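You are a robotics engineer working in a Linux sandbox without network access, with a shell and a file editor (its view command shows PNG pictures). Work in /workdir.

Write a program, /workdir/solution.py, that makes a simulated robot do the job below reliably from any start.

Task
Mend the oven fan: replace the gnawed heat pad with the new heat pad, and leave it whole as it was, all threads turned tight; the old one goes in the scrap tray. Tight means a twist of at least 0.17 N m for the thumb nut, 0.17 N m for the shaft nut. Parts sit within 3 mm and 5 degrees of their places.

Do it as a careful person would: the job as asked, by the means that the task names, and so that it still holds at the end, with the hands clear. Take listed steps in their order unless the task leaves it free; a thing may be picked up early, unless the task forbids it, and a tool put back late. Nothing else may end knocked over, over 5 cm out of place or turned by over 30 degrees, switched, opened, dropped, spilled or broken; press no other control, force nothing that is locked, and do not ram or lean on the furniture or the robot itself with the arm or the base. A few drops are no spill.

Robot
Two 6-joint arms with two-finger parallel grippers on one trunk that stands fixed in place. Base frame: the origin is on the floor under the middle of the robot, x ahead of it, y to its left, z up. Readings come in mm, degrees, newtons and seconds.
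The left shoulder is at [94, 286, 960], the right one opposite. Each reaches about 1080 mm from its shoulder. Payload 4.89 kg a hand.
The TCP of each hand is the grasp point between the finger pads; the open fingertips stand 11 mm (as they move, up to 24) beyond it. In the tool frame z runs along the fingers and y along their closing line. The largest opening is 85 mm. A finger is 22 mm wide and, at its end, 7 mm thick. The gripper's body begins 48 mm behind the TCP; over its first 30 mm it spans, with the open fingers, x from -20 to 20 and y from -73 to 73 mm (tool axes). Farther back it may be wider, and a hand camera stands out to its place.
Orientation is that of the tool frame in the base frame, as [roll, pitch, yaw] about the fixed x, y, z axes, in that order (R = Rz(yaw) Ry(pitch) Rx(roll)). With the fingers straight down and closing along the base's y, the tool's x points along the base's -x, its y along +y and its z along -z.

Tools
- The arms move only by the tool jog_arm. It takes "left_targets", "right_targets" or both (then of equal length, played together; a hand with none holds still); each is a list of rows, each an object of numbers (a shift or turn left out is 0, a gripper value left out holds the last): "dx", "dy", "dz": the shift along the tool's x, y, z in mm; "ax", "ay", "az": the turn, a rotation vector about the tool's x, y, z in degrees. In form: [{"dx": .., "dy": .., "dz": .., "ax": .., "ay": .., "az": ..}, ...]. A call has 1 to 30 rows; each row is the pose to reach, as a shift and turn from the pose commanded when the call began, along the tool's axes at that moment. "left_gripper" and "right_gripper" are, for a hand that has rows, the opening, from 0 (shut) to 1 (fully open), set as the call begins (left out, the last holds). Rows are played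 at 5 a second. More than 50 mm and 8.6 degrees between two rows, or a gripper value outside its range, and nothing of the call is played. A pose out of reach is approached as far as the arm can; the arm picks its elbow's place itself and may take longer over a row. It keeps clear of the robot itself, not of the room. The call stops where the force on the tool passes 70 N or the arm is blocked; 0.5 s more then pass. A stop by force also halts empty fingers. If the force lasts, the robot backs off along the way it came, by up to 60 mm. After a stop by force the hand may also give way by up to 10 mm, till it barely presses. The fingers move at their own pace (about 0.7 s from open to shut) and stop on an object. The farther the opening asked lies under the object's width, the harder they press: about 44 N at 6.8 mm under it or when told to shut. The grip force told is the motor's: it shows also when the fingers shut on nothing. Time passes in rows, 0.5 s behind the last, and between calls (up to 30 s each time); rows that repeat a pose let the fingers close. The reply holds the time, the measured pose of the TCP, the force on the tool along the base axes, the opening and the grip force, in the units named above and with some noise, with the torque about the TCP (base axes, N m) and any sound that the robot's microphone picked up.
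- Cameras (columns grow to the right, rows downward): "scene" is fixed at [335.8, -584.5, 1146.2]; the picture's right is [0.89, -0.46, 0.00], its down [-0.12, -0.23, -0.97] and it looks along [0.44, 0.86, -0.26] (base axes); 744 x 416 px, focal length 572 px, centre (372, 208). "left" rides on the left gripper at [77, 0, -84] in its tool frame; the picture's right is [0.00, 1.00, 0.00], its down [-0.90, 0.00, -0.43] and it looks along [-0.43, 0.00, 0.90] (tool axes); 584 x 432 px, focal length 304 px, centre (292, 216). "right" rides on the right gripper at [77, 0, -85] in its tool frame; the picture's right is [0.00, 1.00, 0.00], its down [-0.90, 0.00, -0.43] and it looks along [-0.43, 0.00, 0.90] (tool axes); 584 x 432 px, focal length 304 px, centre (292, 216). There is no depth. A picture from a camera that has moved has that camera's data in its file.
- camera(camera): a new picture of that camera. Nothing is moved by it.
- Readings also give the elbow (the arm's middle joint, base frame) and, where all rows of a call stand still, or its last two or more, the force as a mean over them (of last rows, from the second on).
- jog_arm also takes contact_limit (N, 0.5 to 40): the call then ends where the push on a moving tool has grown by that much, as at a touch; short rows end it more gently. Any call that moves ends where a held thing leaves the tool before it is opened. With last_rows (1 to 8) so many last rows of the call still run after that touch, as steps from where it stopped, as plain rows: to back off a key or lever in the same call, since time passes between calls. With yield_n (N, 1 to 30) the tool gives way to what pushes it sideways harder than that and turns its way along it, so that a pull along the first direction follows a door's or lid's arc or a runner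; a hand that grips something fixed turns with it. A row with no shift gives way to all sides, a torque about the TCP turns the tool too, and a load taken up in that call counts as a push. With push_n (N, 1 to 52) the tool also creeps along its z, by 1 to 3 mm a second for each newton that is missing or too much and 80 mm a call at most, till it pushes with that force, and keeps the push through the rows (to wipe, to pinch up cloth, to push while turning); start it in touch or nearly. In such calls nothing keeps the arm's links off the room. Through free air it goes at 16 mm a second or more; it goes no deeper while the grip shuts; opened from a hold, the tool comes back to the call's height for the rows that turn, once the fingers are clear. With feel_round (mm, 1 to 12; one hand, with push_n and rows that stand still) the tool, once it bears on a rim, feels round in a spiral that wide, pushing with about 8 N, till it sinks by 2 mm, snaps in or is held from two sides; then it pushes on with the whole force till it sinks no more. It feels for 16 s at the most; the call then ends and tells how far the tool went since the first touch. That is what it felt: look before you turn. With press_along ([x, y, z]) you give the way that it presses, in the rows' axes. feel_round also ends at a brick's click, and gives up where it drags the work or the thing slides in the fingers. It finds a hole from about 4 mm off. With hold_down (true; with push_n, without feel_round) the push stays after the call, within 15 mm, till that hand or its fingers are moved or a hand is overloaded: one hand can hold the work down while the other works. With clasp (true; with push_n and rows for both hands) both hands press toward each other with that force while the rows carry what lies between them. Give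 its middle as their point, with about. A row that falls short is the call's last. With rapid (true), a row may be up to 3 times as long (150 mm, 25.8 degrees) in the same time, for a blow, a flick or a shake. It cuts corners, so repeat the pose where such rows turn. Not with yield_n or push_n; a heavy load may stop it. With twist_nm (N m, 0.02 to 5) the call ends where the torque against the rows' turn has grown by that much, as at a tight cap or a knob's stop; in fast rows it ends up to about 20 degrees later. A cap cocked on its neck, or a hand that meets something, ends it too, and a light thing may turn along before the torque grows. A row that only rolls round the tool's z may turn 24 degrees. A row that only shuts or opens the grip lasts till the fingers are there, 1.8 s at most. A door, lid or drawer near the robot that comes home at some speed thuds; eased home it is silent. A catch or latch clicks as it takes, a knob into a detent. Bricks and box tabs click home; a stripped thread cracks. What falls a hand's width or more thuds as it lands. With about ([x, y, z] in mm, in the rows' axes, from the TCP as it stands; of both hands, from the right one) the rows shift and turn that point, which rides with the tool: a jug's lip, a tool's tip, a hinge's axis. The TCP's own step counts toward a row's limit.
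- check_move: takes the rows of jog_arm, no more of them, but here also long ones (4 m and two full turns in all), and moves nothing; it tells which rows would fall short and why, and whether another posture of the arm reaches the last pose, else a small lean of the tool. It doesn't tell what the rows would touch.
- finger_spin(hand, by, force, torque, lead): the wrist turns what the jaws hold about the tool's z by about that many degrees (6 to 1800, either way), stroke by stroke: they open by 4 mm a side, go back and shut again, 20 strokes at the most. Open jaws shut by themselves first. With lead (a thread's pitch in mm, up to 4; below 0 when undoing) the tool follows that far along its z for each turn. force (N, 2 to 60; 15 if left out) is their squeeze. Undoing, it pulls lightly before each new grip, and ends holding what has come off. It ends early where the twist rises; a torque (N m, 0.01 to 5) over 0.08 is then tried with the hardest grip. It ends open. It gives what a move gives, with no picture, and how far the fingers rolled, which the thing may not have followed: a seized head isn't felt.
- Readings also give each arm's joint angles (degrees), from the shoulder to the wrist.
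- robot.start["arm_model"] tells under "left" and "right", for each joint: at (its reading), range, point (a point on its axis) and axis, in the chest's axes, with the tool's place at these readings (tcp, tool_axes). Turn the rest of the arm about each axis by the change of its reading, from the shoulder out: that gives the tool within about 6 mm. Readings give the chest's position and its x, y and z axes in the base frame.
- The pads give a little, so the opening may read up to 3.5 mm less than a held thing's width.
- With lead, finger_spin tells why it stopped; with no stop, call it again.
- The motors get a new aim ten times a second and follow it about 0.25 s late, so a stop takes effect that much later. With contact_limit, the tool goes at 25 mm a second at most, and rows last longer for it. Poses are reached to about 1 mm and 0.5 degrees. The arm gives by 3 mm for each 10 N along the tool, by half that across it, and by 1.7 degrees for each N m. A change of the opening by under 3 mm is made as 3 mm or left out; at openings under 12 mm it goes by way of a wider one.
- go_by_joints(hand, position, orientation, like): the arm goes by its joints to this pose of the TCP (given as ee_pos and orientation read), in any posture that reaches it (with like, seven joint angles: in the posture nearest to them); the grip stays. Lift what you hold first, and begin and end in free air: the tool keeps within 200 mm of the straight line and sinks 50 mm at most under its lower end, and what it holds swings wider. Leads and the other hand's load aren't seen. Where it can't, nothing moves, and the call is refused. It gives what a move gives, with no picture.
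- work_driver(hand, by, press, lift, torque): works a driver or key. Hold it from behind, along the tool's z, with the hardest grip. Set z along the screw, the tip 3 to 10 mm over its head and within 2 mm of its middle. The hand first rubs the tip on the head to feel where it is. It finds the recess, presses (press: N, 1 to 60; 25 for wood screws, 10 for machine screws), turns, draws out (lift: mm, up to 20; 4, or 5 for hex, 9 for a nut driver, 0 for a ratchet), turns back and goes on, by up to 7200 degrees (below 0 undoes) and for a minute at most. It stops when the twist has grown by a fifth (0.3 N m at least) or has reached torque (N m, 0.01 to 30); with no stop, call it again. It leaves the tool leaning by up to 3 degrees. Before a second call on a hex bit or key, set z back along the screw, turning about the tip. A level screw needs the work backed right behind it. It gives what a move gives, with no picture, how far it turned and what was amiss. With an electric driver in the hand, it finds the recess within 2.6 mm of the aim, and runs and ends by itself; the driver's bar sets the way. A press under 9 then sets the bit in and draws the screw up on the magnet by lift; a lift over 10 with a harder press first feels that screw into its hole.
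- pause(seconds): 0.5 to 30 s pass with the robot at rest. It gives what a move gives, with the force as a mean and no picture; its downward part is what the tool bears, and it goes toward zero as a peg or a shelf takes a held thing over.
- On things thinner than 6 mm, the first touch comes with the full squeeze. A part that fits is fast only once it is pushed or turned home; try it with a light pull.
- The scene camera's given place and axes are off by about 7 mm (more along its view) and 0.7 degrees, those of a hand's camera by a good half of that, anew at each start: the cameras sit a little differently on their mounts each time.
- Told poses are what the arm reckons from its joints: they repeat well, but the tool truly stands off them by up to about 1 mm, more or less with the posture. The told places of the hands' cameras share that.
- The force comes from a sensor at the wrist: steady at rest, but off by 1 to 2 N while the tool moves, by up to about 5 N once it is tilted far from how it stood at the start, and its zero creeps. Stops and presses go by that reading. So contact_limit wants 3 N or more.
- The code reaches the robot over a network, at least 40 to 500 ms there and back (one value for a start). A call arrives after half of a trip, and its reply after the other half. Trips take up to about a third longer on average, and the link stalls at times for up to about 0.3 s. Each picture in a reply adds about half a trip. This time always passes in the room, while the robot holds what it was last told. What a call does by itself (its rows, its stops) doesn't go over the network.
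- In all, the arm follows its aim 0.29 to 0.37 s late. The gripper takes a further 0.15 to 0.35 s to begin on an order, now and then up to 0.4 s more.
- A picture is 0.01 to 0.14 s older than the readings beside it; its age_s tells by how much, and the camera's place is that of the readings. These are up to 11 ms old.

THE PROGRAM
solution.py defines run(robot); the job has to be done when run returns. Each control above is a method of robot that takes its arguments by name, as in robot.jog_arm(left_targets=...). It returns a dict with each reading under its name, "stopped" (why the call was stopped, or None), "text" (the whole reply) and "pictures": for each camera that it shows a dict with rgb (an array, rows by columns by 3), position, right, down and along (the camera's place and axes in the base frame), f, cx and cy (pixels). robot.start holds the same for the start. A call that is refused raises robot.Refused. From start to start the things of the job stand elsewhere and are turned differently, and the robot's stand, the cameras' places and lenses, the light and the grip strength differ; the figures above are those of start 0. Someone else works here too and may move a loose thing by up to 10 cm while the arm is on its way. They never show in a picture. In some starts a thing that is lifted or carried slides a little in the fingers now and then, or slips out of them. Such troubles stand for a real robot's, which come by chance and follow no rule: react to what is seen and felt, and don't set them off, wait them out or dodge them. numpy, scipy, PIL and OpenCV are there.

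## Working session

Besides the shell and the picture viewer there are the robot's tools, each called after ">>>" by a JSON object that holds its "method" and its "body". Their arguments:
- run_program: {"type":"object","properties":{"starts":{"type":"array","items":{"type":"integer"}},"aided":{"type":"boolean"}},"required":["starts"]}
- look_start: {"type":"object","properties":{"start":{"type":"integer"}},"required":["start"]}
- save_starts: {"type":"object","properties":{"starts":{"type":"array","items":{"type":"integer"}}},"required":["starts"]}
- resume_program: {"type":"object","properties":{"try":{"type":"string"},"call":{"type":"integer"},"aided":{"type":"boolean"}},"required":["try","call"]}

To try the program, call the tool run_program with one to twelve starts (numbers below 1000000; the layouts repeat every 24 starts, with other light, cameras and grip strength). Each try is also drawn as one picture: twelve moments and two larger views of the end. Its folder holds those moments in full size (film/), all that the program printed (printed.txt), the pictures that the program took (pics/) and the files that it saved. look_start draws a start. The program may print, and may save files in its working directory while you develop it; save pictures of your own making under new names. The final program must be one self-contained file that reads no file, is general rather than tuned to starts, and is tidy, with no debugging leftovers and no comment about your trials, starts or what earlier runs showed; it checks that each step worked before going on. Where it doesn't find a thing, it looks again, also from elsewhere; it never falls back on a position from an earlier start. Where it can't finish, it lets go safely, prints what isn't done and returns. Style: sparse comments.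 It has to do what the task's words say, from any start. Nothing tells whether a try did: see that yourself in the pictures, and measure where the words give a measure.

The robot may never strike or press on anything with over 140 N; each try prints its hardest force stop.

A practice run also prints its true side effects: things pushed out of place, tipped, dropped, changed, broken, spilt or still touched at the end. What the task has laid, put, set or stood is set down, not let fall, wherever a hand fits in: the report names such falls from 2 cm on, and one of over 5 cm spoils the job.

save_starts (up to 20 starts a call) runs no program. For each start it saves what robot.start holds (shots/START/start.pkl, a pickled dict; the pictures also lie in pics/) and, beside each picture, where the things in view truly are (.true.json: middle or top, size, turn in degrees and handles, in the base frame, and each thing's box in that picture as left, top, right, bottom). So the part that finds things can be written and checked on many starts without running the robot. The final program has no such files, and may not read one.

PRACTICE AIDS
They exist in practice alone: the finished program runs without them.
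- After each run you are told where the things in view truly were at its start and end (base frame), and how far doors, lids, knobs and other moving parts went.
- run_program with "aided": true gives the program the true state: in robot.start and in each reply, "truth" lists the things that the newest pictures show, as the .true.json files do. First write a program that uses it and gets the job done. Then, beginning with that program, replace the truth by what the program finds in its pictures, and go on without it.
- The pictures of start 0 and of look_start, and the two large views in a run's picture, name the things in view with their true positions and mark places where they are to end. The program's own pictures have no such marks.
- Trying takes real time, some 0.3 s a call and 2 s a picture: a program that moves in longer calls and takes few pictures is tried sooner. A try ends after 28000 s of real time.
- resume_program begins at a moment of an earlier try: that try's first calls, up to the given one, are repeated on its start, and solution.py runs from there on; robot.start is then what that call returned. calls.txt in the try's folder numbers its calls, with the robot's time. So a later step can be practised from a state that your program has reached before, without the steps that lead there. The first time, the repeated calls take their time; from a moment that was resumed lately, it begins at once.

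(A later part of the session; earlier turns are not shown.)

View /workdir/m.png

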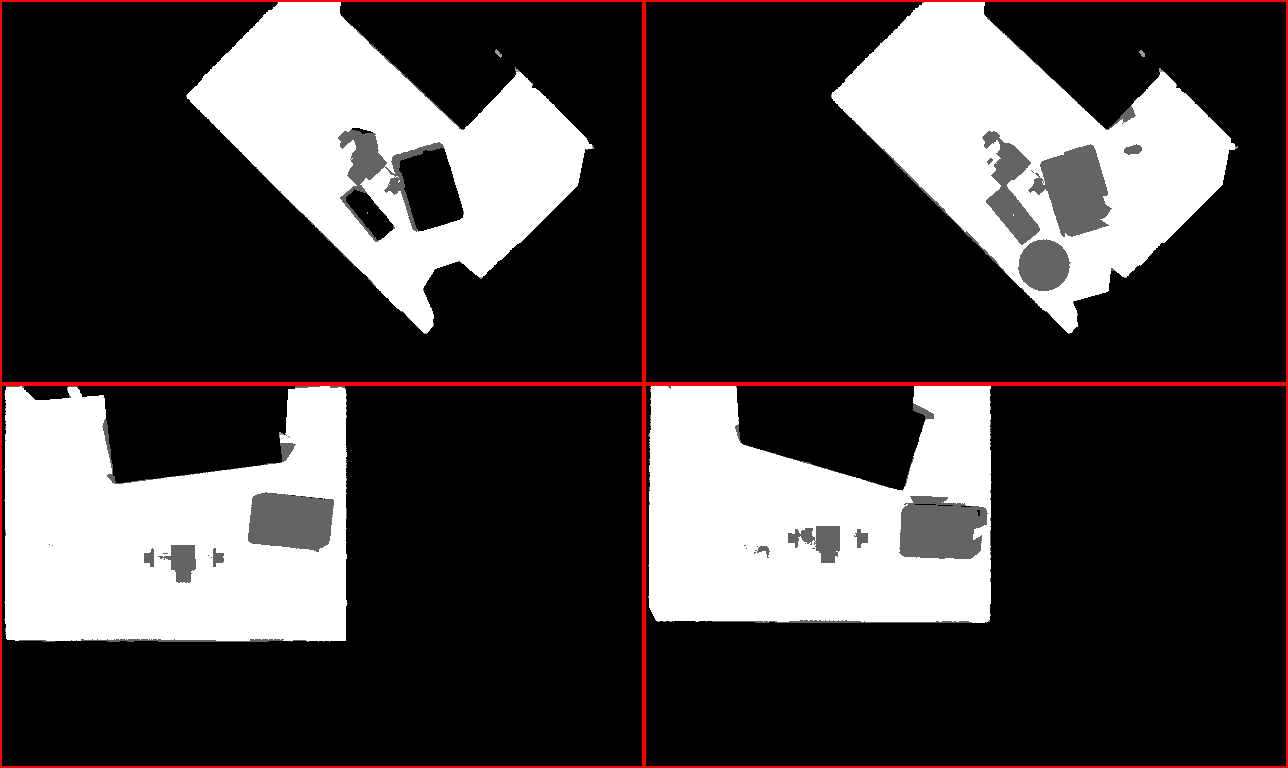

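View /workdir/m2.png

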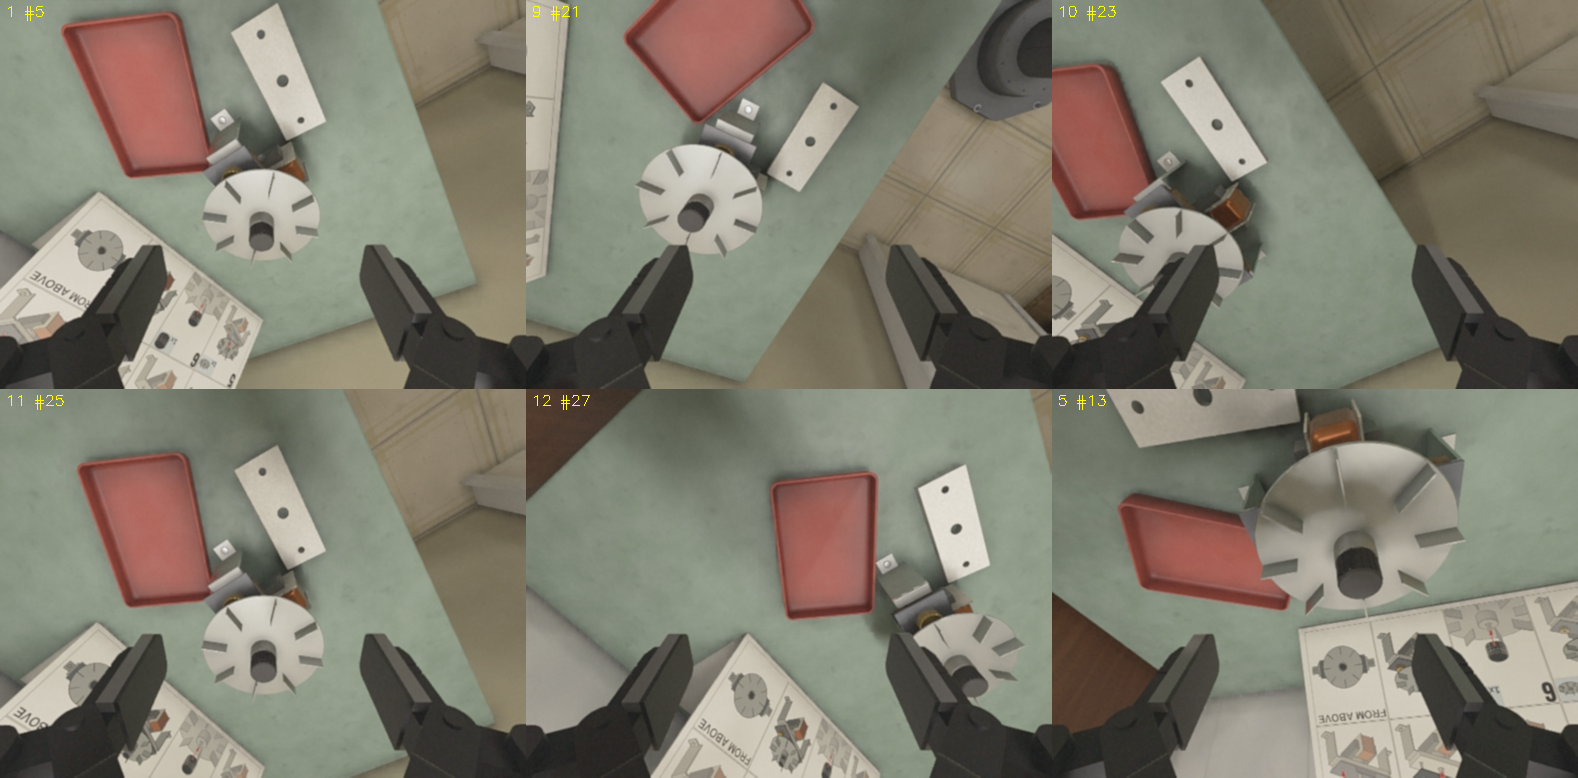

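```bash
cd /workdir; ls; wc -l src/*.py; cat src/a_geometry.py src/b_parts.py
```

```text
__pycache__
a.txt
b.txt
base.py
build.sh
cal0.py
col.py
dv.py
ev.py
exp1.py
exp2.py
inl0.png
inl3.png
inl6.png
inl9.png
lg.sh
m.png
m2.png
m2.py
meas.py
mont.py
pics
runs
sheet.py
sheet_left0.png
sheet_left1.png
sheet_right0.png
sheet_right1.png
sheet_scene0.png
sheet_scene1.png
shots
sm.py
solution.py
src
src_v1
start0
sub.py
t1.py
t10.py
t11.py
t12.py
t13.py
t14.py
t15.py
t16.py
t2.py
t3.py
t4.py
t5.py
t6.py
t7.py
t8.py
t9.py
  216 src/a_geometry.py
  174 src/b_parts.py
  303 src/c_vision.py
  153 src/d_arm.py
  172 src/d_scene.py
  594 src/e_job.py
  101 src/z_dev.py
 1713 total
"""Replace the heat pad of the oven fan. Lengths are in mm, angles in degrees."""
from dataclasses import dataclass
from functools import cache, cached_property, partial
from itertools import combinations, product

import cv2
import numpy as np
from numpy.linalg import inv as inverse, norm
from scipy.spatial.transform import Rotation

UP = np.array([0.0, 0.0, 1.0])


class Unfinished(Exception):
    pass


class Blocked(Unfinished):
    pass


class Slipped(Exception):
    pass


# Geometry

def frame(x=0.0, y=0.0, z=0.0, yaw=0.0, pitch=0.0, roll=0.0):
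    pose = np.eye(4)
    pose[:3, :3] = Rotation.from_euler('xyz', [roll, pitch, yaw], degrees=True).as_matrix()
    pose[:3, 3] = x, y, z
    return pose


def twist(step):
    """The pose of a shift followed by a rotation vector."""
    pose = np.eye(4)
    pose[:3] = np.c_[Rotation.from_rotvec(step[3:], degrees=True).as_matrix(), step[:3]]
    return pose


def step_between(start, end):
    pose = inverse(start) @ end
    return np.r_[pose[:3, 3], Rotation.from_matrix(pose[:3, :3]).as_rotvec(degrees=True)]


def turn_between(a, b):
    """The shortest rotation vector that takes one direction to another."""
    axis = np.cross(a, b)
    return np.degrees(np.arctan2(norm(axis), a @ b)) * axis / max(norm(axis), 1e-12)


def pointing_down(x=0.0, y=0.0, z=0.0, yaw=0.0, lean=0.0):
    return frame(x, y, z, yaw, 180 - lean)


def apply(pose, points):
    return points @ pose[:3, :3].T + pose[:3, 3]


def shifted(pose, by):
    pose = pose.copy()
    pose[:3, 3] += by
    return pose


def raised(pose, by):
    return shifted(pose, by * UP)


def backed(tool, by):
    return shifted(tool, -by * tool[:3, 2])


def turned(pose, turn, pivot):
    return twist(np.r_[pivot, turn]) @ shifted(pose, -pivot)


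def yaw_of(pose):
    return np.degrees(np.arctan2(-pose[0, 1], pose[1, 1]))


def tilt_of(pose):
    return np.degrees(np.arccos(np.clip(pose[2, 2], -1, 1)))


def lean_of(tool):
    return 180 - tilt_of(tool)


def apart(a, b):
    return norm(a[:2, 3] - b[:2, 3])


def wrap(angle, period=360):
    return (angle + period / 2) % period - period / 2


def ridge(heights):
    """The indices at which a string stretched over the heights bends."""
    corners = [0]
    while corners[-1] < len(heights) - 1:
        rises = heights[corners[-1] + 1:] - heights[corners[-1]]
        slopes = rises / np.arange(1, len(rises) + 1)
        corners.append(corners[-1] + 1 + np.flatnonzero(slopes > slopes.max() - 0.2)[-1])
    return corners


def cheapest(options, extra_cost, limit):
    """The best of the (cost, option) pairs once an extra cost is added, or None if all pass the limit."""
    best = None
    for cost, option in sorted(options, key=lambda pair: pair[0]):
        if cost >= limit:
            break
        cost += extra_cost(option)
        if cost < limit:
            best, limit = option, cost
    return best


def circle(radius, x=0.0):
    angles = np.linspace(0, 2 * np.pi, int(np.clip(3.5 * radius, 16, 96)), endpoint=False)
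    return np.c_[x + radius * np.cos(angles), radius * np.sin(angles)]


def rectangle(length, width, x=0.0, y=0.0, yaw=0.0):
    corners = np.array([[1, 1], [-1, 1], [-1, -1], [1, -1]]) * [length / 2, width / 2] + [x, y]
    return corners @ frame(yaw=yaw)[:2, :2].T


def at_height(outline, z):
    return np.c_[outline, np.full(len(outline), float(z))]


def sides(outline, z):
    return list(zip(at_height(outline, z), at_height(np.roll(outline, -1, 0), z)))


def sample(lines):
    """Points and tangents along the lines."""
    samples = [np.zeros((0, 6))]
    for start, end in lines:
        length = norm(end - start)
        if length > 1.0:
            count = max(1, round(length / 3.5))
            points = start + np.outer((np.arange(count) + 0.5) / count, end - start)
            samples.append(np.c_[points, np.tile((end - start) / length, (count, 1))])
    return np.vstack(samples)


class Shape:
    """Convex prisms (outline, low, high), the main one first, and flat marks (outline, height) such as holes."""

    def __init__(self, prisms, marks=()):
        self.prisms, self.marks = list(prisms), list(marks)
        self.planes, self.hulls, lines = [], [], []
        for outline, low, high in self.prisms:
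            runs = np.roll(outline, -1, 0) - outline
            normals = np.c_[runs[:, 1], -runs[:, 0]] / norm(runs, axis=1)[:, None]
            walls = np.c_[at_height(normals, 0), -(normals * outline).sum(1)]
            self.planes.append(np.vstack([walls, [0, 0, 1, -high], [0, 0, -1, low]]))
            self.hulls.append(np.vstack([at_height(outline, low), at_height(outline, high)]))
            lines += sides(outline, low) + sides(outline, high)
            if len(outline) == 4:
                lines += zip(at_height(outline, low), at_height(outline, high))
        self.samples = sample(lines + [side for mark in self.marks for side in sides(*mark)])
        self.corners = np.vstack(self.hulls)
        outline, low, high = self.prisms[0]
        self.middle = (low + high) / 2 * UP
        rim = sample(sides(outline, low) + sides(outline, high))[:, :3]
        self.rim = rim[np.linspace(0, len(rim), 48, endpoint=False).astype(int)] - self.middle

    def under(self, other, x=0.0, z=0.0):
        """This shape with another one standing on it."""
        return Shape(self.prisms + [(o + [x, 0], a + z, b + z) for o, a, b in other.prisms],
                     self.marks + [(o + [x, 0], a + z) for o, a in other.marks])

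    def hides(self, points, eye):
        hidden = np.zeros(len(points), bool)
        for planes in self.planes:
            height = points @ planes[:, :3].T + planes[:, 3] + 0.25
            rate = (eye - points) @ planes[:, :3].T + 1e-9
            enter = np.where(rate < 0, -height / rate, 0).max(1)
            leave = np.where(rate > 0, -height / rate, 1).min(1)
            hidden |= enter < leave
        return hidden

    def edges(self, eye):
        """Points and tangents of the edges that show from the eye."""
        flanks = []
        for (outline, low, high), planes in zip(self.prisms, self.planes):
            if len(outline) > 4:
                facing = planes[:-2, :3] @ eye + planes[:-2, 3] > 0
                rim = outline[facing != np.roll(facing, 1)]
                flanks += zip(at_height(rim, low), at_height(rim, high))
        samples = np.vstack([self.samples, sample(flanks)])
        samples = samples[~self.hides(samples[:, :3], eye)]
        return samples[:, :3], samples[:, 3:]

    def distance(self, points):
        return np.min([(points @ p[:, :3].T + p[:, 3]).max(1) for p in self.planes], axis=0)

    def lowest(self, pose):
        return apply(pose, self.corners)[:, 2].min()

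    def standing(self, pose, floor):
        return raised(pose, floor - self.lowest(pose))

    def flipped(self, pose):
        return pose @ frame(*2 * self.middle, pitch=180)

    def settled(self, pose, floor):
        """The pose laid on the floor with the nearest of its sides."""
        axis = abs(pose[2, :3]).argmax()
        turn = turn_between(pose[:3, axis] * np.sign(pose[2, axis]), UP)
        return self.standing(turned(pose, turn, apply(pose, self.middle)), floor)


# The hand

FULL_OPENING = 85.0
MAX_LEAN = 76.0


def fingertip(width):
    """How far the fingertips stand beyond the TCP."""
    return np.sqrt(57.15 ** 2 - (width / 2 - 5.3) ** 2) - 32.6


def finger_hulls(width):
    inner, tip = width / 2, fingertip(width)
    pads = [(11, inner + y, tip + z) for y in (0, 8) for z in (0, -38)]
    backs = [(9, inner + 7, tip - 3), (9, inner + 13, tip - 6), (13, inner + 7, tip - 42), (13, inner + 20, tip - 42)]
    links = [(19, inner + 1, tip - 42), (14, inner + 20, tip - 38), (14, inner + 36, tip - 54),
             (20, 0, -72), (20, 73, -70)]
    return [np.array([(sx * x, sy * y, z) for x, y, z in corners for sx in (-1, 1)])
            for corners in (pads, backs, links) for sy in (-1, 1)]


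@cache
def hand_balls(width):
    """The fingers, the body, the camera and the wrist as balls (x, y, z, radius) in the tool's frame."""
    points = np.vstack([np.linspace(a, b, 5) for hull in finger_hulls(width) for a, b in combinations(hull, 2)])
    points = points[np.unique((points / (7, 7, 11)).round(), axis=0, return_index=True)[1]]
    points = np.vstack([points, *finger_hulls(width)])
    return np.vstack([np.c_[points, np.zeros(len(points))],
                      [(x, y, -54, 6) for x in (-14, 14) for y in np.linspace(-67, 67, 11)],
                      [(x, y, -78, 14) for x in (50, 70, 90) for y in (-16, 0, 16)],
                      np.c_[at_height(circle(34)[::8], -92), np.full(12, 14)],
                      [(0, 0, -135, 52), (0, 0, -185, 55), (0, 0, -242, 62)]])


def placed(pose, balls):
    return np.c_[apply(pose, balls[:, :3]), balls[:, 3]]


def underside(balls):
    return (balls[:, 2] - balls[:, 3]).min()


def attitude(shape, tool, width):
    """How a shape can be stood at height 0 by a tool at this pose in its frame: as upright as the hand allows."""
    hand, turn = placed(tool, hand_balls(round(width))), turn_between(tool[:3, 2], -UP)
    for share in np.linspace(0, 1, int(norm(turn) / 4) + 2):
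        pose = shape.standing(twist(np.r_[0, 0, 0, share * turn]), 0)
        if lean_of(pose @ tool) < MAX_LEAN and underside(placed(pose, hand)) > 1.2:
            return pose
    return None


@dataclass
class Grasp:
    tool: np.ndarray        # in the part's frame
    width: float
    opening: float


# The parts, each with its origin in the middle of its underside

STUD = 52.0
STUD_TOP, SHAFT_TOP = 99.0, 140.0
PITCH, THREAD = 1.0, 6.0


def bores(middle, outer, z):
    return [(circle(outer, -STUD), z), (circle(middle), z), (circle(outer, STUD), z)]


PAD = Shape([(rectangle(135.8, 53.9), 0, 12.8)], bores(6.9, 4.45, 12.8))
PLATE = Shape([(rectangle(147.6, 55.8), 0, 2.8)] + [(rectangle(55.6, 1.8, y=y), 2.8, 15.8) for y in (-27, 27)],
              bores(6.55, 4.25, 2.8) + bores(6.55, 4.25, 0))
THUMB_NUT = Shape([(circle(12.3), 4.3, 13.5), (circle(7), 0, 4.3)], [(circle(3.6), 13.6), (circle(3.6), 0)])
IMPELLER = Shape([(circle(63.6), 0, 1.2), (circle(13.3), 1.2, 18)]
                 + [(rectangle(25, 1, x=50.6, yaw=a), 1.2, 14.6) for a in range(0, 360, 45)],
                 [(circle(3.6), 18)])
SHAFT_NUT = Shape([(circle(12.7), 0.5, 17.2)])
TRAY = Shape([(rectangle(178, 118), 0, 25)])
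TRAY_WALLS = Shape([(rectangle(178, 118), 0, 3)] + [(rectangle(178, 4, y=y), 0, 25) for y in (-57, 57)]
                   + [(rectangle(4, 118, x=x), 0, 25) for x in (-87, 87)])
ROTOR = IMPELLER.under(SHAFT_NUT, z=18)
CLAMP = PLATE.under(THUMB_NUT, -STUD, 3).under(THUMB_NUT, STUD, 3)
COIL = Shape([(rectangle(34, 32, y=45), 0, 58)])
BRACKET = Shape([(rectangle(162, 44), 65, 69.5), (rectangle(58, 60), 0, 46), (rectangle(30, 30), 46, 65),
                 (circle(3.5), 69.5, SHAFT_TOP), *COIL.prisms]
                + [prism for side in (-1, 1) for prism in ((circle(3, side * STUD), 69.5, STUD_TOP),
                                                           (rectangle(6, 44, x=side * 78), 0, 65),
                                                           (rectangle(18, 22, x=side * 89), 0, 8))])

# Bounds on log(G/R), log(G/B) and log brightness, all taken relative to the bench top.
COLOURS = {
    'bench': ((-0.055, -0.07, -1.3), (0.1, 0.12, 0.3)),
    'white': ((-0.22, -0.3, 0.1), (0.05, 0.03, 2)),
    'light': ((-0.2, -0.25, -0.45), (-0.06, 0.04, 2)),
    'grey': ((-0.2, -0.25, -1.1), (-0.06, 0.0, 0.4)),
    'black': ((-0.25, -0.2, -3), (-0.06, 0.08, -0.42)),
    'brass': ((-0.55, 0.36, -1.5), (-0.15, 1.2, 2)),
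    'brown': ((-0.5, 0.03, -1.6), (-0.17, 0.38, 0.1)),
    'red': ((-1.5, -0.2, -2), (-0.55, 0.2, 0.3)),
}
METALS = ('light', 'grey', 'brass')

# How far a fit may shift a shape along, and turn it about, three level axes.
ROUND = (30, 30, 0, 0, 0, 0)
FLAT = (30, 30, 0, 0, 0, 30)
LEVEL = (30, 30, 30, 0, 0, 30)
FREE = (30, 30, 30, 30, 30, 30)


@dataclass(eq=False)
class Part:
    name: str
    shape: Shape
    colour: str
    period: float           # its symmetry about the upright; 0 if it is round
    width: float = 0.0      # where it is gripped
    grip: float = 0.0       # height of the fingertips over its underside
    offset: float = 0.0     # its seat along the bracket,
    level: float = 0.0      # and over the bench
    pose: np.ndarray = None
    fitted: bool = True
    felt: tuple = (0, 0)    # how far its pin is felt to stand from where it is seen

    @property
    def is_nut(self):
        return self.period == 0

    @property
    def is_slab(self):
        return self.period == 180

    @property
    def slack(self):
        return ROUND if self.is_nut else FLAT

    @property
    def guide(self):
        """Height of the pin that it goes over."""
        return STUD_TOP if self.offset else SHAFT_TOP

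    @property
    def room(self):
        """Discs (x, radius) that it needs on the bench, fingers included."""
        return {0: [(0, 40)], 45: [(0, 78)], 180: [(-48, 48), (0, 58), (48, 48)]}[self.period]

    def pinches(self):
        """Where the fingertips can close on it, as (cost, tool pose without their length, width)."""
        offsets = {PAD: (0, -22, 22, -44, 44), PLATE: (0, -20, 20)}.get(self.shape, (0,))
        leans = range(-30, 31, 15) if self.shape is IMPELLER else range(-165, 166, 15)
        for x, lean, higher, depth in product(offsets, leans, (0, 4, -4), (5, 1.5)):
            cost = 8 * any((x, lean, higher, depth - 5)) + abs(x) / 10 + abs(higher) / 3 + (5 - depth) / 2
            yield cost, pointing_down(x, 0, self.grip + 5 + higher, lean=lean) @ frame(z=depth), self.width
        if self.is_slab:
            thickness = self.shape.corners[:, 2].max()
            for x, lean, roll in product(offsets, (0, -20, 20, -40, 40), (-90, 90)):
                edge = frame(x, 0, thickness / 2, roll=roll) @ frame(z=6 - self.width / 2, pitch=lean)
                yield 8 + abs(x) / 10 + abs(lean) / 10, edge @ frame(z=8), thickness

    @cached_property
    def grasps(self):
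        """(Cost, grasp) pairs. Those from which it can't be stood upright cost more."""
        grasps = []
        for cost, pinch, width in self.pinches():
            tool = backed(pinch, fingertip(width))
            stood = attitude(self.shape, tool, width)
            if stood is not None and apply(inverse(tool), self.shape.corners)[:, 2].min() > -32:
                cost += 0.6 * tilt_of(stood) + lean_of(stood @ tool) / 10
                for yaw in np.arange(0, 360, self.period or 15) + 22.5 * (self.shape is IMPELLER):
                    grasps += [(cost + extra, Grasp(frame(yaw=yaw) @ tool, width, width + play))
                               for extra, play in ((0, 20 if self.is_slab else 15), (4, 9))]
        return grasps
```

```bash
cd /workdir; cat src/c_vision.py
```

```text
# Vision

CELL = 2.5
PLAN_CORNER, PLAN_SIZE = np.array([350.0, -800.0]), (380, 640)


def to_cells(points):
    return (np.asarray(points)[..., :2] - PLAN_CORNER) / CELL


def read(image, pixels):
    return cv2.remap(image, pixels.astype(np.float32), None, cv2.INTER_LINEAR)


def on_plan(plan, points):
    return read(plan, to_cells(points)[None])[0]


def depth_in(plan):
    return cv2.distanceTransform(plan.astype(np.uint8), cv2.DIST_L2, 5) * CELL


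def tidied(plan, speck, hole):
    plan = cv2.morphologyEx(plan.astype(np.uint8), cv2.MORPH_OPEN, np.ones((speck, speck)))
    return cv2.morphologyEx(plan, cv2.MORPH_CLOSE, np.ones((hole, hole))) > 0


def fill(image, points, value, border):
    outline = cv2.convexHull(points.round().astype(np.int32))
    cv2.fillConvexPoly(image, outline, value)
    cv2.polylines(image, [outline], True, value, max(1, round(2 * border)))


def polygon(outline, margin=0.0):
    """A square kernel that holds the outline, grown by a margin."""
    half = int((np.hypot(*outline.T).max() + 14) / CELL)
    kernel = np.zeros((2 * half + 1, 2 * half + 1), np.uint8)
    cv2.fillConvexPoly(kernel, np.round(outline / CELL + half).astype(np.int32), 1)
    return (cv2.distanceTransform(1 - kernel, cv2.DIST_L2, 3) * CELL <= margin).astype(np.float32)


def mean_over(plan, kernel):
    return cv2.filter2D(plan, -1, kernel / kernel.sum(), borderType=cv2.BORDER_CONSTANT)


def peaks(score, least, count=4):
    """The best places on a plan, as (cell, position)."""
    rows, columns = np.nonzero((score >= cv2.dilate(score, np.ones((13, 13)))) & (score > least))
    best = np.argsort(-score[rows, columns])[:count]
    return [((r, c), PLAN_CORNER + CELL * np.array([c, r])) for r, c in zip(rows[best], columns[best])]


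class View:
    """A picture from a hand camera. The mount corrects the camera's told pose."""

    def __init__(self, picture, tool, width, mount):
        self.told = np.eye(4)
        self.told[:3] = np.array([picture[key] for key in ('right', 'down', 'along', 'position')]).T
        self.focal = picture['f']
        self.centre = np.array([picture['cx'], picture['cy']]) - 0.5
        self.tool, self.width = tool, width
        self.image = cv2.GaussianBlur(picture['rgb'].astype(np.float32), (0, 0), 0.7)
        self.screens, self.masks = [], {}
        self.set_mount(mount)

    def set_mount(self, mount):
        self.camera = self.told @ mount
        self.clear = self.beside(finger_hulls(self.width), self.tool)

    def beside(self, hulls, pose):
        mask = np.ones(self.image.shape[:2], np.float32)
        for hull in hulls:
            fill(mask, self.project(apply(pose, hull)), 0, 2)
        return mask

    def cover(self, shape, pose):
        self.clear *= self.beside(shape.hulls, pose)

    def project(self, points):
        local = apply(inverse(self.camera), points)
        return local[..., :2] / np.maximum(local[..., 2:], 5.0) * self.focal + self.centre

    def shows(self, points):
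        """Which points lie in the picture, behind neither the fingers nor a screen."""
        shown = read(self.clear, self.project(points)[None])[0] > 0.99
        for shape, pose in self.screens:
            local = inverse(pose)
            shown &= ~shape.hides(apply(local, points), apply(local, self.camera[:3, 3]))
        return shown

    @cached_property
    def faint(self):
        """The slope of an edge that counts half, given this picture's contrast and sharpness."""
        slopes = np.sqrt(np.square(np.gradient(self.image, axis=(0, 1))).sum(0).mean(2))
        return np.clip(0.16 * np.percentile(slopes, 99), 2.8, 5.5)

    @cached_property
    def tones(self):
        logs = np.log(cv2.GaussianBlur(self.image, (0, 0), 1.0) + 4)
        tones = np.dstack([logs[..., 1] - logs[..., 0], logs[..., 1] - logs[..., 2], logs.mean(2)])
        lit = tones[self.image[..., 1] > min(45, np.median(self.image[..., 1]))]
        greenest = lit[lit[:, 0] > np.percentile(lit[:, 0], 92) - 0.04]
        return tones - np.median(greenest, 0)

    def coloured(self, colour, any_light=False):
        if (colour, any_light) not in self.masks:
            low, high = np.array(COLOURS[colour]) + any_light * np.array([(0, 0, -0.45), (0, 0.04, 0)])
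            mask = ((self.tones > low) & (self.tones < high)).all(2).astype(np.float32)
            if any_light and colour in METALS:
                glare = (self.tones[..., 2] > 0.2) & (self.tones[..., 0] < -0.03) | (self.image[..., 1] > 240)
                mask = np.maximum(mask, glare * cv2.dilate(mask, np.ones((15, 15))))
            self.masks[colour, any_light] = mask
        return self.masks[colour, any_light]

    def cells_to_pixels(self, z):
        lens = np.array([[self.focal, 0, self.centre[0]], [0, self.focal, self.centre[1]], [0, 0, 1]])
        cells = np.array([[CELL, 0, PLAN_CORNER[0]], [0, CELL, PLAN_CORNER[1]], [0, 0, z], [0, 0, 1]])
        return lens @ inverse(self.camera)[:3] @ cells

    def plan(self, image, z):
        """An image laid out on the level plane at height z; zero where that isn't seen."""
        return cv2.warpPerspective(image * self.clear, self.cells_to_pixels(z), PLAN_SIZE,
                                   flags=cv2.INTER_LINEAR | cv2.WARP_INVERSE_MAP)

    def spot(self, part, floor):
        """Likely poses of a part that stands alone at the height of the floor."""
        outline, low, high = part.shape.prisms[0]
        own = self.coloured(part.colour)
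        ground = np.maximum(self.coloured('bench'), self.coloured('red'))
        inside, around = (self.plan(image, floor + (low + 2 * high) / 3) for image in (2 * own - 1, ground - 2 * own))
        yaws = np.arange(0, 180, 6) if part.is_slab else [0]
        scores = []
        for yaw in yaws:
            lying = outline @ frame(yaw=yaw)[:2, :2].T
            scores.append(2 * mean_over(inside, polygon(lying))
                          + mean_over(around, polygon(lying, 13) - polygon(lying, 5)))
        scores = np.array(scores)
        return [frame(*at, floor, yaws[scores[:, row, column].argmax()])
                for (row, column), at in peaks(scores.max(0), 1.1)]

    def evidence(self, part, inland, floor):
        """How much each pixel speaks for the part. Its colour counts less on known things and off the bench."""
        unscreened = np.prod([self.beside(shape.hulls, pose) for shape, pose in self.screens], axis=0)
        on_bench = cv2.warpPerspective(np.float32(inland > -20), self.cells_to_pixels(floor), self.clear.shape[::-1])
        bench = self.coloured('bench')
        own = cv2.morphologyEx(self.coloured(part.colour, True) * (1 - bench), cv2.MORPH_CLOSE, np.ones((5, 5)))
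        score = own * (0.5 + unscreened * (0.85 * on_bench - 0.35)) - (1 - own) * (0.5 * unscreened + bench)
        return cv2.GaussianBlur(score * self.clear, (0, 0), 1.2)

    def match_colour(self, part, pose):
        """Per visible point in the part: whether the picture has the part's colour there."""
        points = apply(pose, np.vstack([part.shape.rim * scale for scale in (0.85, 0.65, 0.45)]) + part.shape.middle)
        return read(self.coloured(part.colour, True), self.project(points)[None])[0][self.shows(points)]

    def match_edges(self, shape, pose, blur):
        """Per visible edge point: its offset to a picture edge, a weight, and the offset's derivatives."""
        points, tangents = shape.edges(apply(inverse(pose), self.camera[:3, 3]))
        pixels = self.project(apply(pose, points))
        along = self.project(apply(pose, points + tangents)) - pixels
        points = apply(pose, points)
        keep = self.shows(points) & (norm(along, axis=1) > 0.1) & (abs(pixels - self.centre) < self.centre - 4).all(1)
        if not keep.any():
            return np.zeros(0), np.zeros(0), np.zeros((0, 12))
        points, pixels, along = points[keep], pixels[keep], along[keep]
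        along /= norm(along, axis=1)[:, None]
        across = np.c_[-along[:, 1], along[:, 0]]
        reach = np.ceil(2.5 * blur + 2)
        steps = np.arange(-reach, reach + 0.1, 0.5)
        lines = pixels[:, None] + steps[None, :, None] * across[:, None]
        profile = sum(read(self.image, lines + k * along[:, None]) for k in (-1, 0, 1)) / 3
        slope = np.sqrt(((profile[:, 2:] - profile[:, :-2]) ** 2).mean(2))
        slope *= read(self.clear, lines[:, 1:-1]) > 0.99
        before, here, after = slope[:, :-2], slope[:, 1:-1], slope[:, 2:]
        offsets = steps[2:-2] + 0.25 * (before - after) / np.minimum(before - 2 * here + after, -1e-6)
        strength = np.where((here >= before) & (here > after), here ** 2 / (here ** 2 + self.faint ** 2), 0)
        weights = strength * np.exp(-0.5 * (offsets / blur) ** 2)
        best = np.arange(len(points)), weights.argmax(1)
        local = apply(inverse(self.camera), points)
        push = np.c_[across, -(across * local[:, :2]).sum(1) / local[:, 2]] * self.focal / local[:, 2:]
        level = frame(*pose[:3, 3], yaw_of(pose))
        own = push @ self.camera[:3, :3].T @ level[:3, :3]
        rates = np.c_[own, np.radians(np.cross(apply(inverse(level), points), own)),
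                      -push, -np.radians(np.cross(local, push))]
        return np.clip(offsets[best], -reach, reach), weights[best], rates


def fit(views, shape, pose, slack=FLAT, reach=6.0, calibrate=False):
    """Move the shape onto the pictures' edges, as far as the slack allows.

    Returns its pose, the share of its edges that were found, and the cameras' mount.
    """
    slack = np.r_[slack, np.array([3, 3, 3, 0.4, 0.4, 0.4]) * calibrate]
    free = slack > 0
    mount = inverse(views[0].told) @ views[0].camera
    moved = np.r_[np.zeros(6), step_between(np.eye(4), mount)]
    for blur in np.r_[np.geomspace(reach, 0.8, 9), 0.8, 0.8]:
        matches = [view.match_edges(shape, pose, blur) for view in views]
        offsets, weights, rates = (np.concatenate(column) for column in zip(*matches))
        rates, stiffness = rates[:, free], (blur / slack[free]) ** 2
        step = np.zeros(12)
        step[free] = np.linalg.solve(rates.T * weights @ rates + np.diag(stiffness),
                                     rates.T @ (weights * offsets) - stiffness * moved[free])
        moved += step
        level = frame(*pose[:3, 3], yaw_of(pose))
        pose = level @ twist(step[:6]) @ inverse(level) @ pose
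        if calibrate:
            mount = mount @ twist(step[6:])
            for view in views:
                view.set_mount(mount)
    return pose, weights.sum() / max(len(weights), 40), mount


def colour_share(views, part, pose):
    matches = np.concatenate([view.match_colour(part, pose) for view in views])
    return matches.sum() / max(len(matches), 20)


def best_of(views, shape, poses, blur=2.0):
    def support(pose):
        weights = np.concatenate([view.match_edges(shape, pose, blur)[1] for view in views])
        return weights.sum() / max(len(weights), 40)
    return max(poses, key=support)


def best_turn(views, shape, pose, period):
    return best_of(views, shape, [pose @ frame(yaw=yaw) for yaw in np.arange(-period / 2, period / 2, 3)])


def spot_rotor(view):
    """The pose of the impeller under its black nut, at whatever height, and how well it fits."""
    light, black = view.coloured('light'), view.coloured('black')
    disc, nut = polygon(circle(60)), polygon(circle(9))
    guesses = []
    for z in range(700, 1001, 20):
        nuts = view.plan(black, z + 30)
        score = mean_over(view.plan(light, z), disc) * mean_over(nuts, nut) * (1 - mean_over(nuts, disc))
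        score *= 0.25 + mean_over(view.plan(1 - light, z), polygon(circle(66), 12) - polygon(circle(66)))
        guesses += [(score[cell], frame(*at, z)) for cell, at in peaks(score, 0.08, 2)]
    found = []
    for _, pose in sorted(guesses, key=lambda guess: -guess[0])[:10]:
        pose = fit([view], ROTOR, pose, (30, 30, 30, 0, 0, 0), 8)[0]
        found.append(fit([view], ROTOR, best_turn([view], ROTOR, pose, 45), LEVEL, 4)[:2])
    return max(found, key=lambda result: result[1], default=(None, 0))



def hunt(views, part, centre, inland, floor):
    """Poses near the centre, in any attitude, that cover much of the part's colour in all views."""
    images, random = [view.evidence(part, inland, floor) for view in views], np.random.default_rng(0)
    body = np.vstack([0.93 * part.shape.rim, 0.55 * part.shape.rim[::2]])
    faces = 1 / np.ptp(body, axis=0)

    def rating(middles, turns):
        points = middles[:, None] + body @ turns.transpose(0, 2, 1)
        score = -np.maximum(0, floor - points[..., 2].min(1)) / 10
        score -= np.maximum(0, 20 - read(inland, to_cells(points)).mean(1)) / 40
        for view, image in zip(views, images):
            rays = middles - view.camera[:3, 3]
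            area = abs(rays[:, None] @ turns)[:, 0] @ faces / norm(rays, axis=1) / norm(faces)
            score += area * read(image, view.project(points)).mean(1) / len(views)
        return score

    places = np.mgrid[-200:201:5, -200:201:5].reshape(2, -1).T + centre[:2, 3]
    grid = at_height(places, floor)[:, None] + np.outer(np.arange(5, 150, 5), UP)
    votes = np.mean([read(image, view.project(grid)) for view, image in zip(views, images)], axis=0)
    odds = np.maximum(votes * (read(inland, to_cells(grid)) > 5), 0.01).ravel().astype(float) ** 5
    middles = random.choice(grid.reshape(-1, 3), 800, p=odds / odds.sum())
    turns = Rotation.from_quat(random.normal(size=(800, 4))).as_matrix()
    scores = rating(middles, turns)
    for spread in np.geomspace(25, 1.5, 140):
        steps = random.normal(0, spread, (len(scores), 6)) * (random.random((len(scores), 6)) < 0.5)
        moves = middles + 0.5 * steps[:, :3], Rotation.from_rotvec(steps[:, 3:], degrees=True).as_matrix() @ turns
        tried = rating(*moves)
        better = tried > scores
        middles[better], turns[better], scores[better] = moves[0][better], moves[1][better], tried[better]
        keep = np.argsort(-scores)[:int(0.99 * len(scores))]
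        middles, turns, scores = middles[keep], turns[keep], scores[keep]
    poses = [np.vstack([np.c_[turn, middle - turn @ part.shape.middle], [0, 0, 0, 1]])
             for middle, turn in zip(middles, turns)]
    return distinct(poses, part.shape, 7, 2 if part.is_nut else 6)


def distinct(poses, shape, margin, most=99):
    """The first poses whose outlines lie that far apart."""
    kept = []
    for pose in poses:
        outline = apply(pose, shape.rim + shape.middle)
        if all(norm(outline[:, None] - other, axis=2).min(1).mean() > margin for _, other in kept):
            kept.append((pose, outline))
    return [pose for pose, _ in kept[:most]]


def hollowness(views, pose):
    """How much darker than its surround the middle of a nut's underside looks."""
    contrasts = [0.0]
    for view in views:
        eye = apply(inverse(pose), view.camera[:3, 3])
        rings = [apply(pose, at_height(circle(radius), 0.5)) for radius in (1.5, 7.5)]
        if eye[2] < -0.25 * norm(eye) and view.shows(np.vstack(rings)).all():
            middle, surround = (np.median(read(view.image, view.project(ring)[None])) for ring in rings)
            contrasts.append(1 - (middle + 1) / (surround + 1))
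    return max(contrasts)
```

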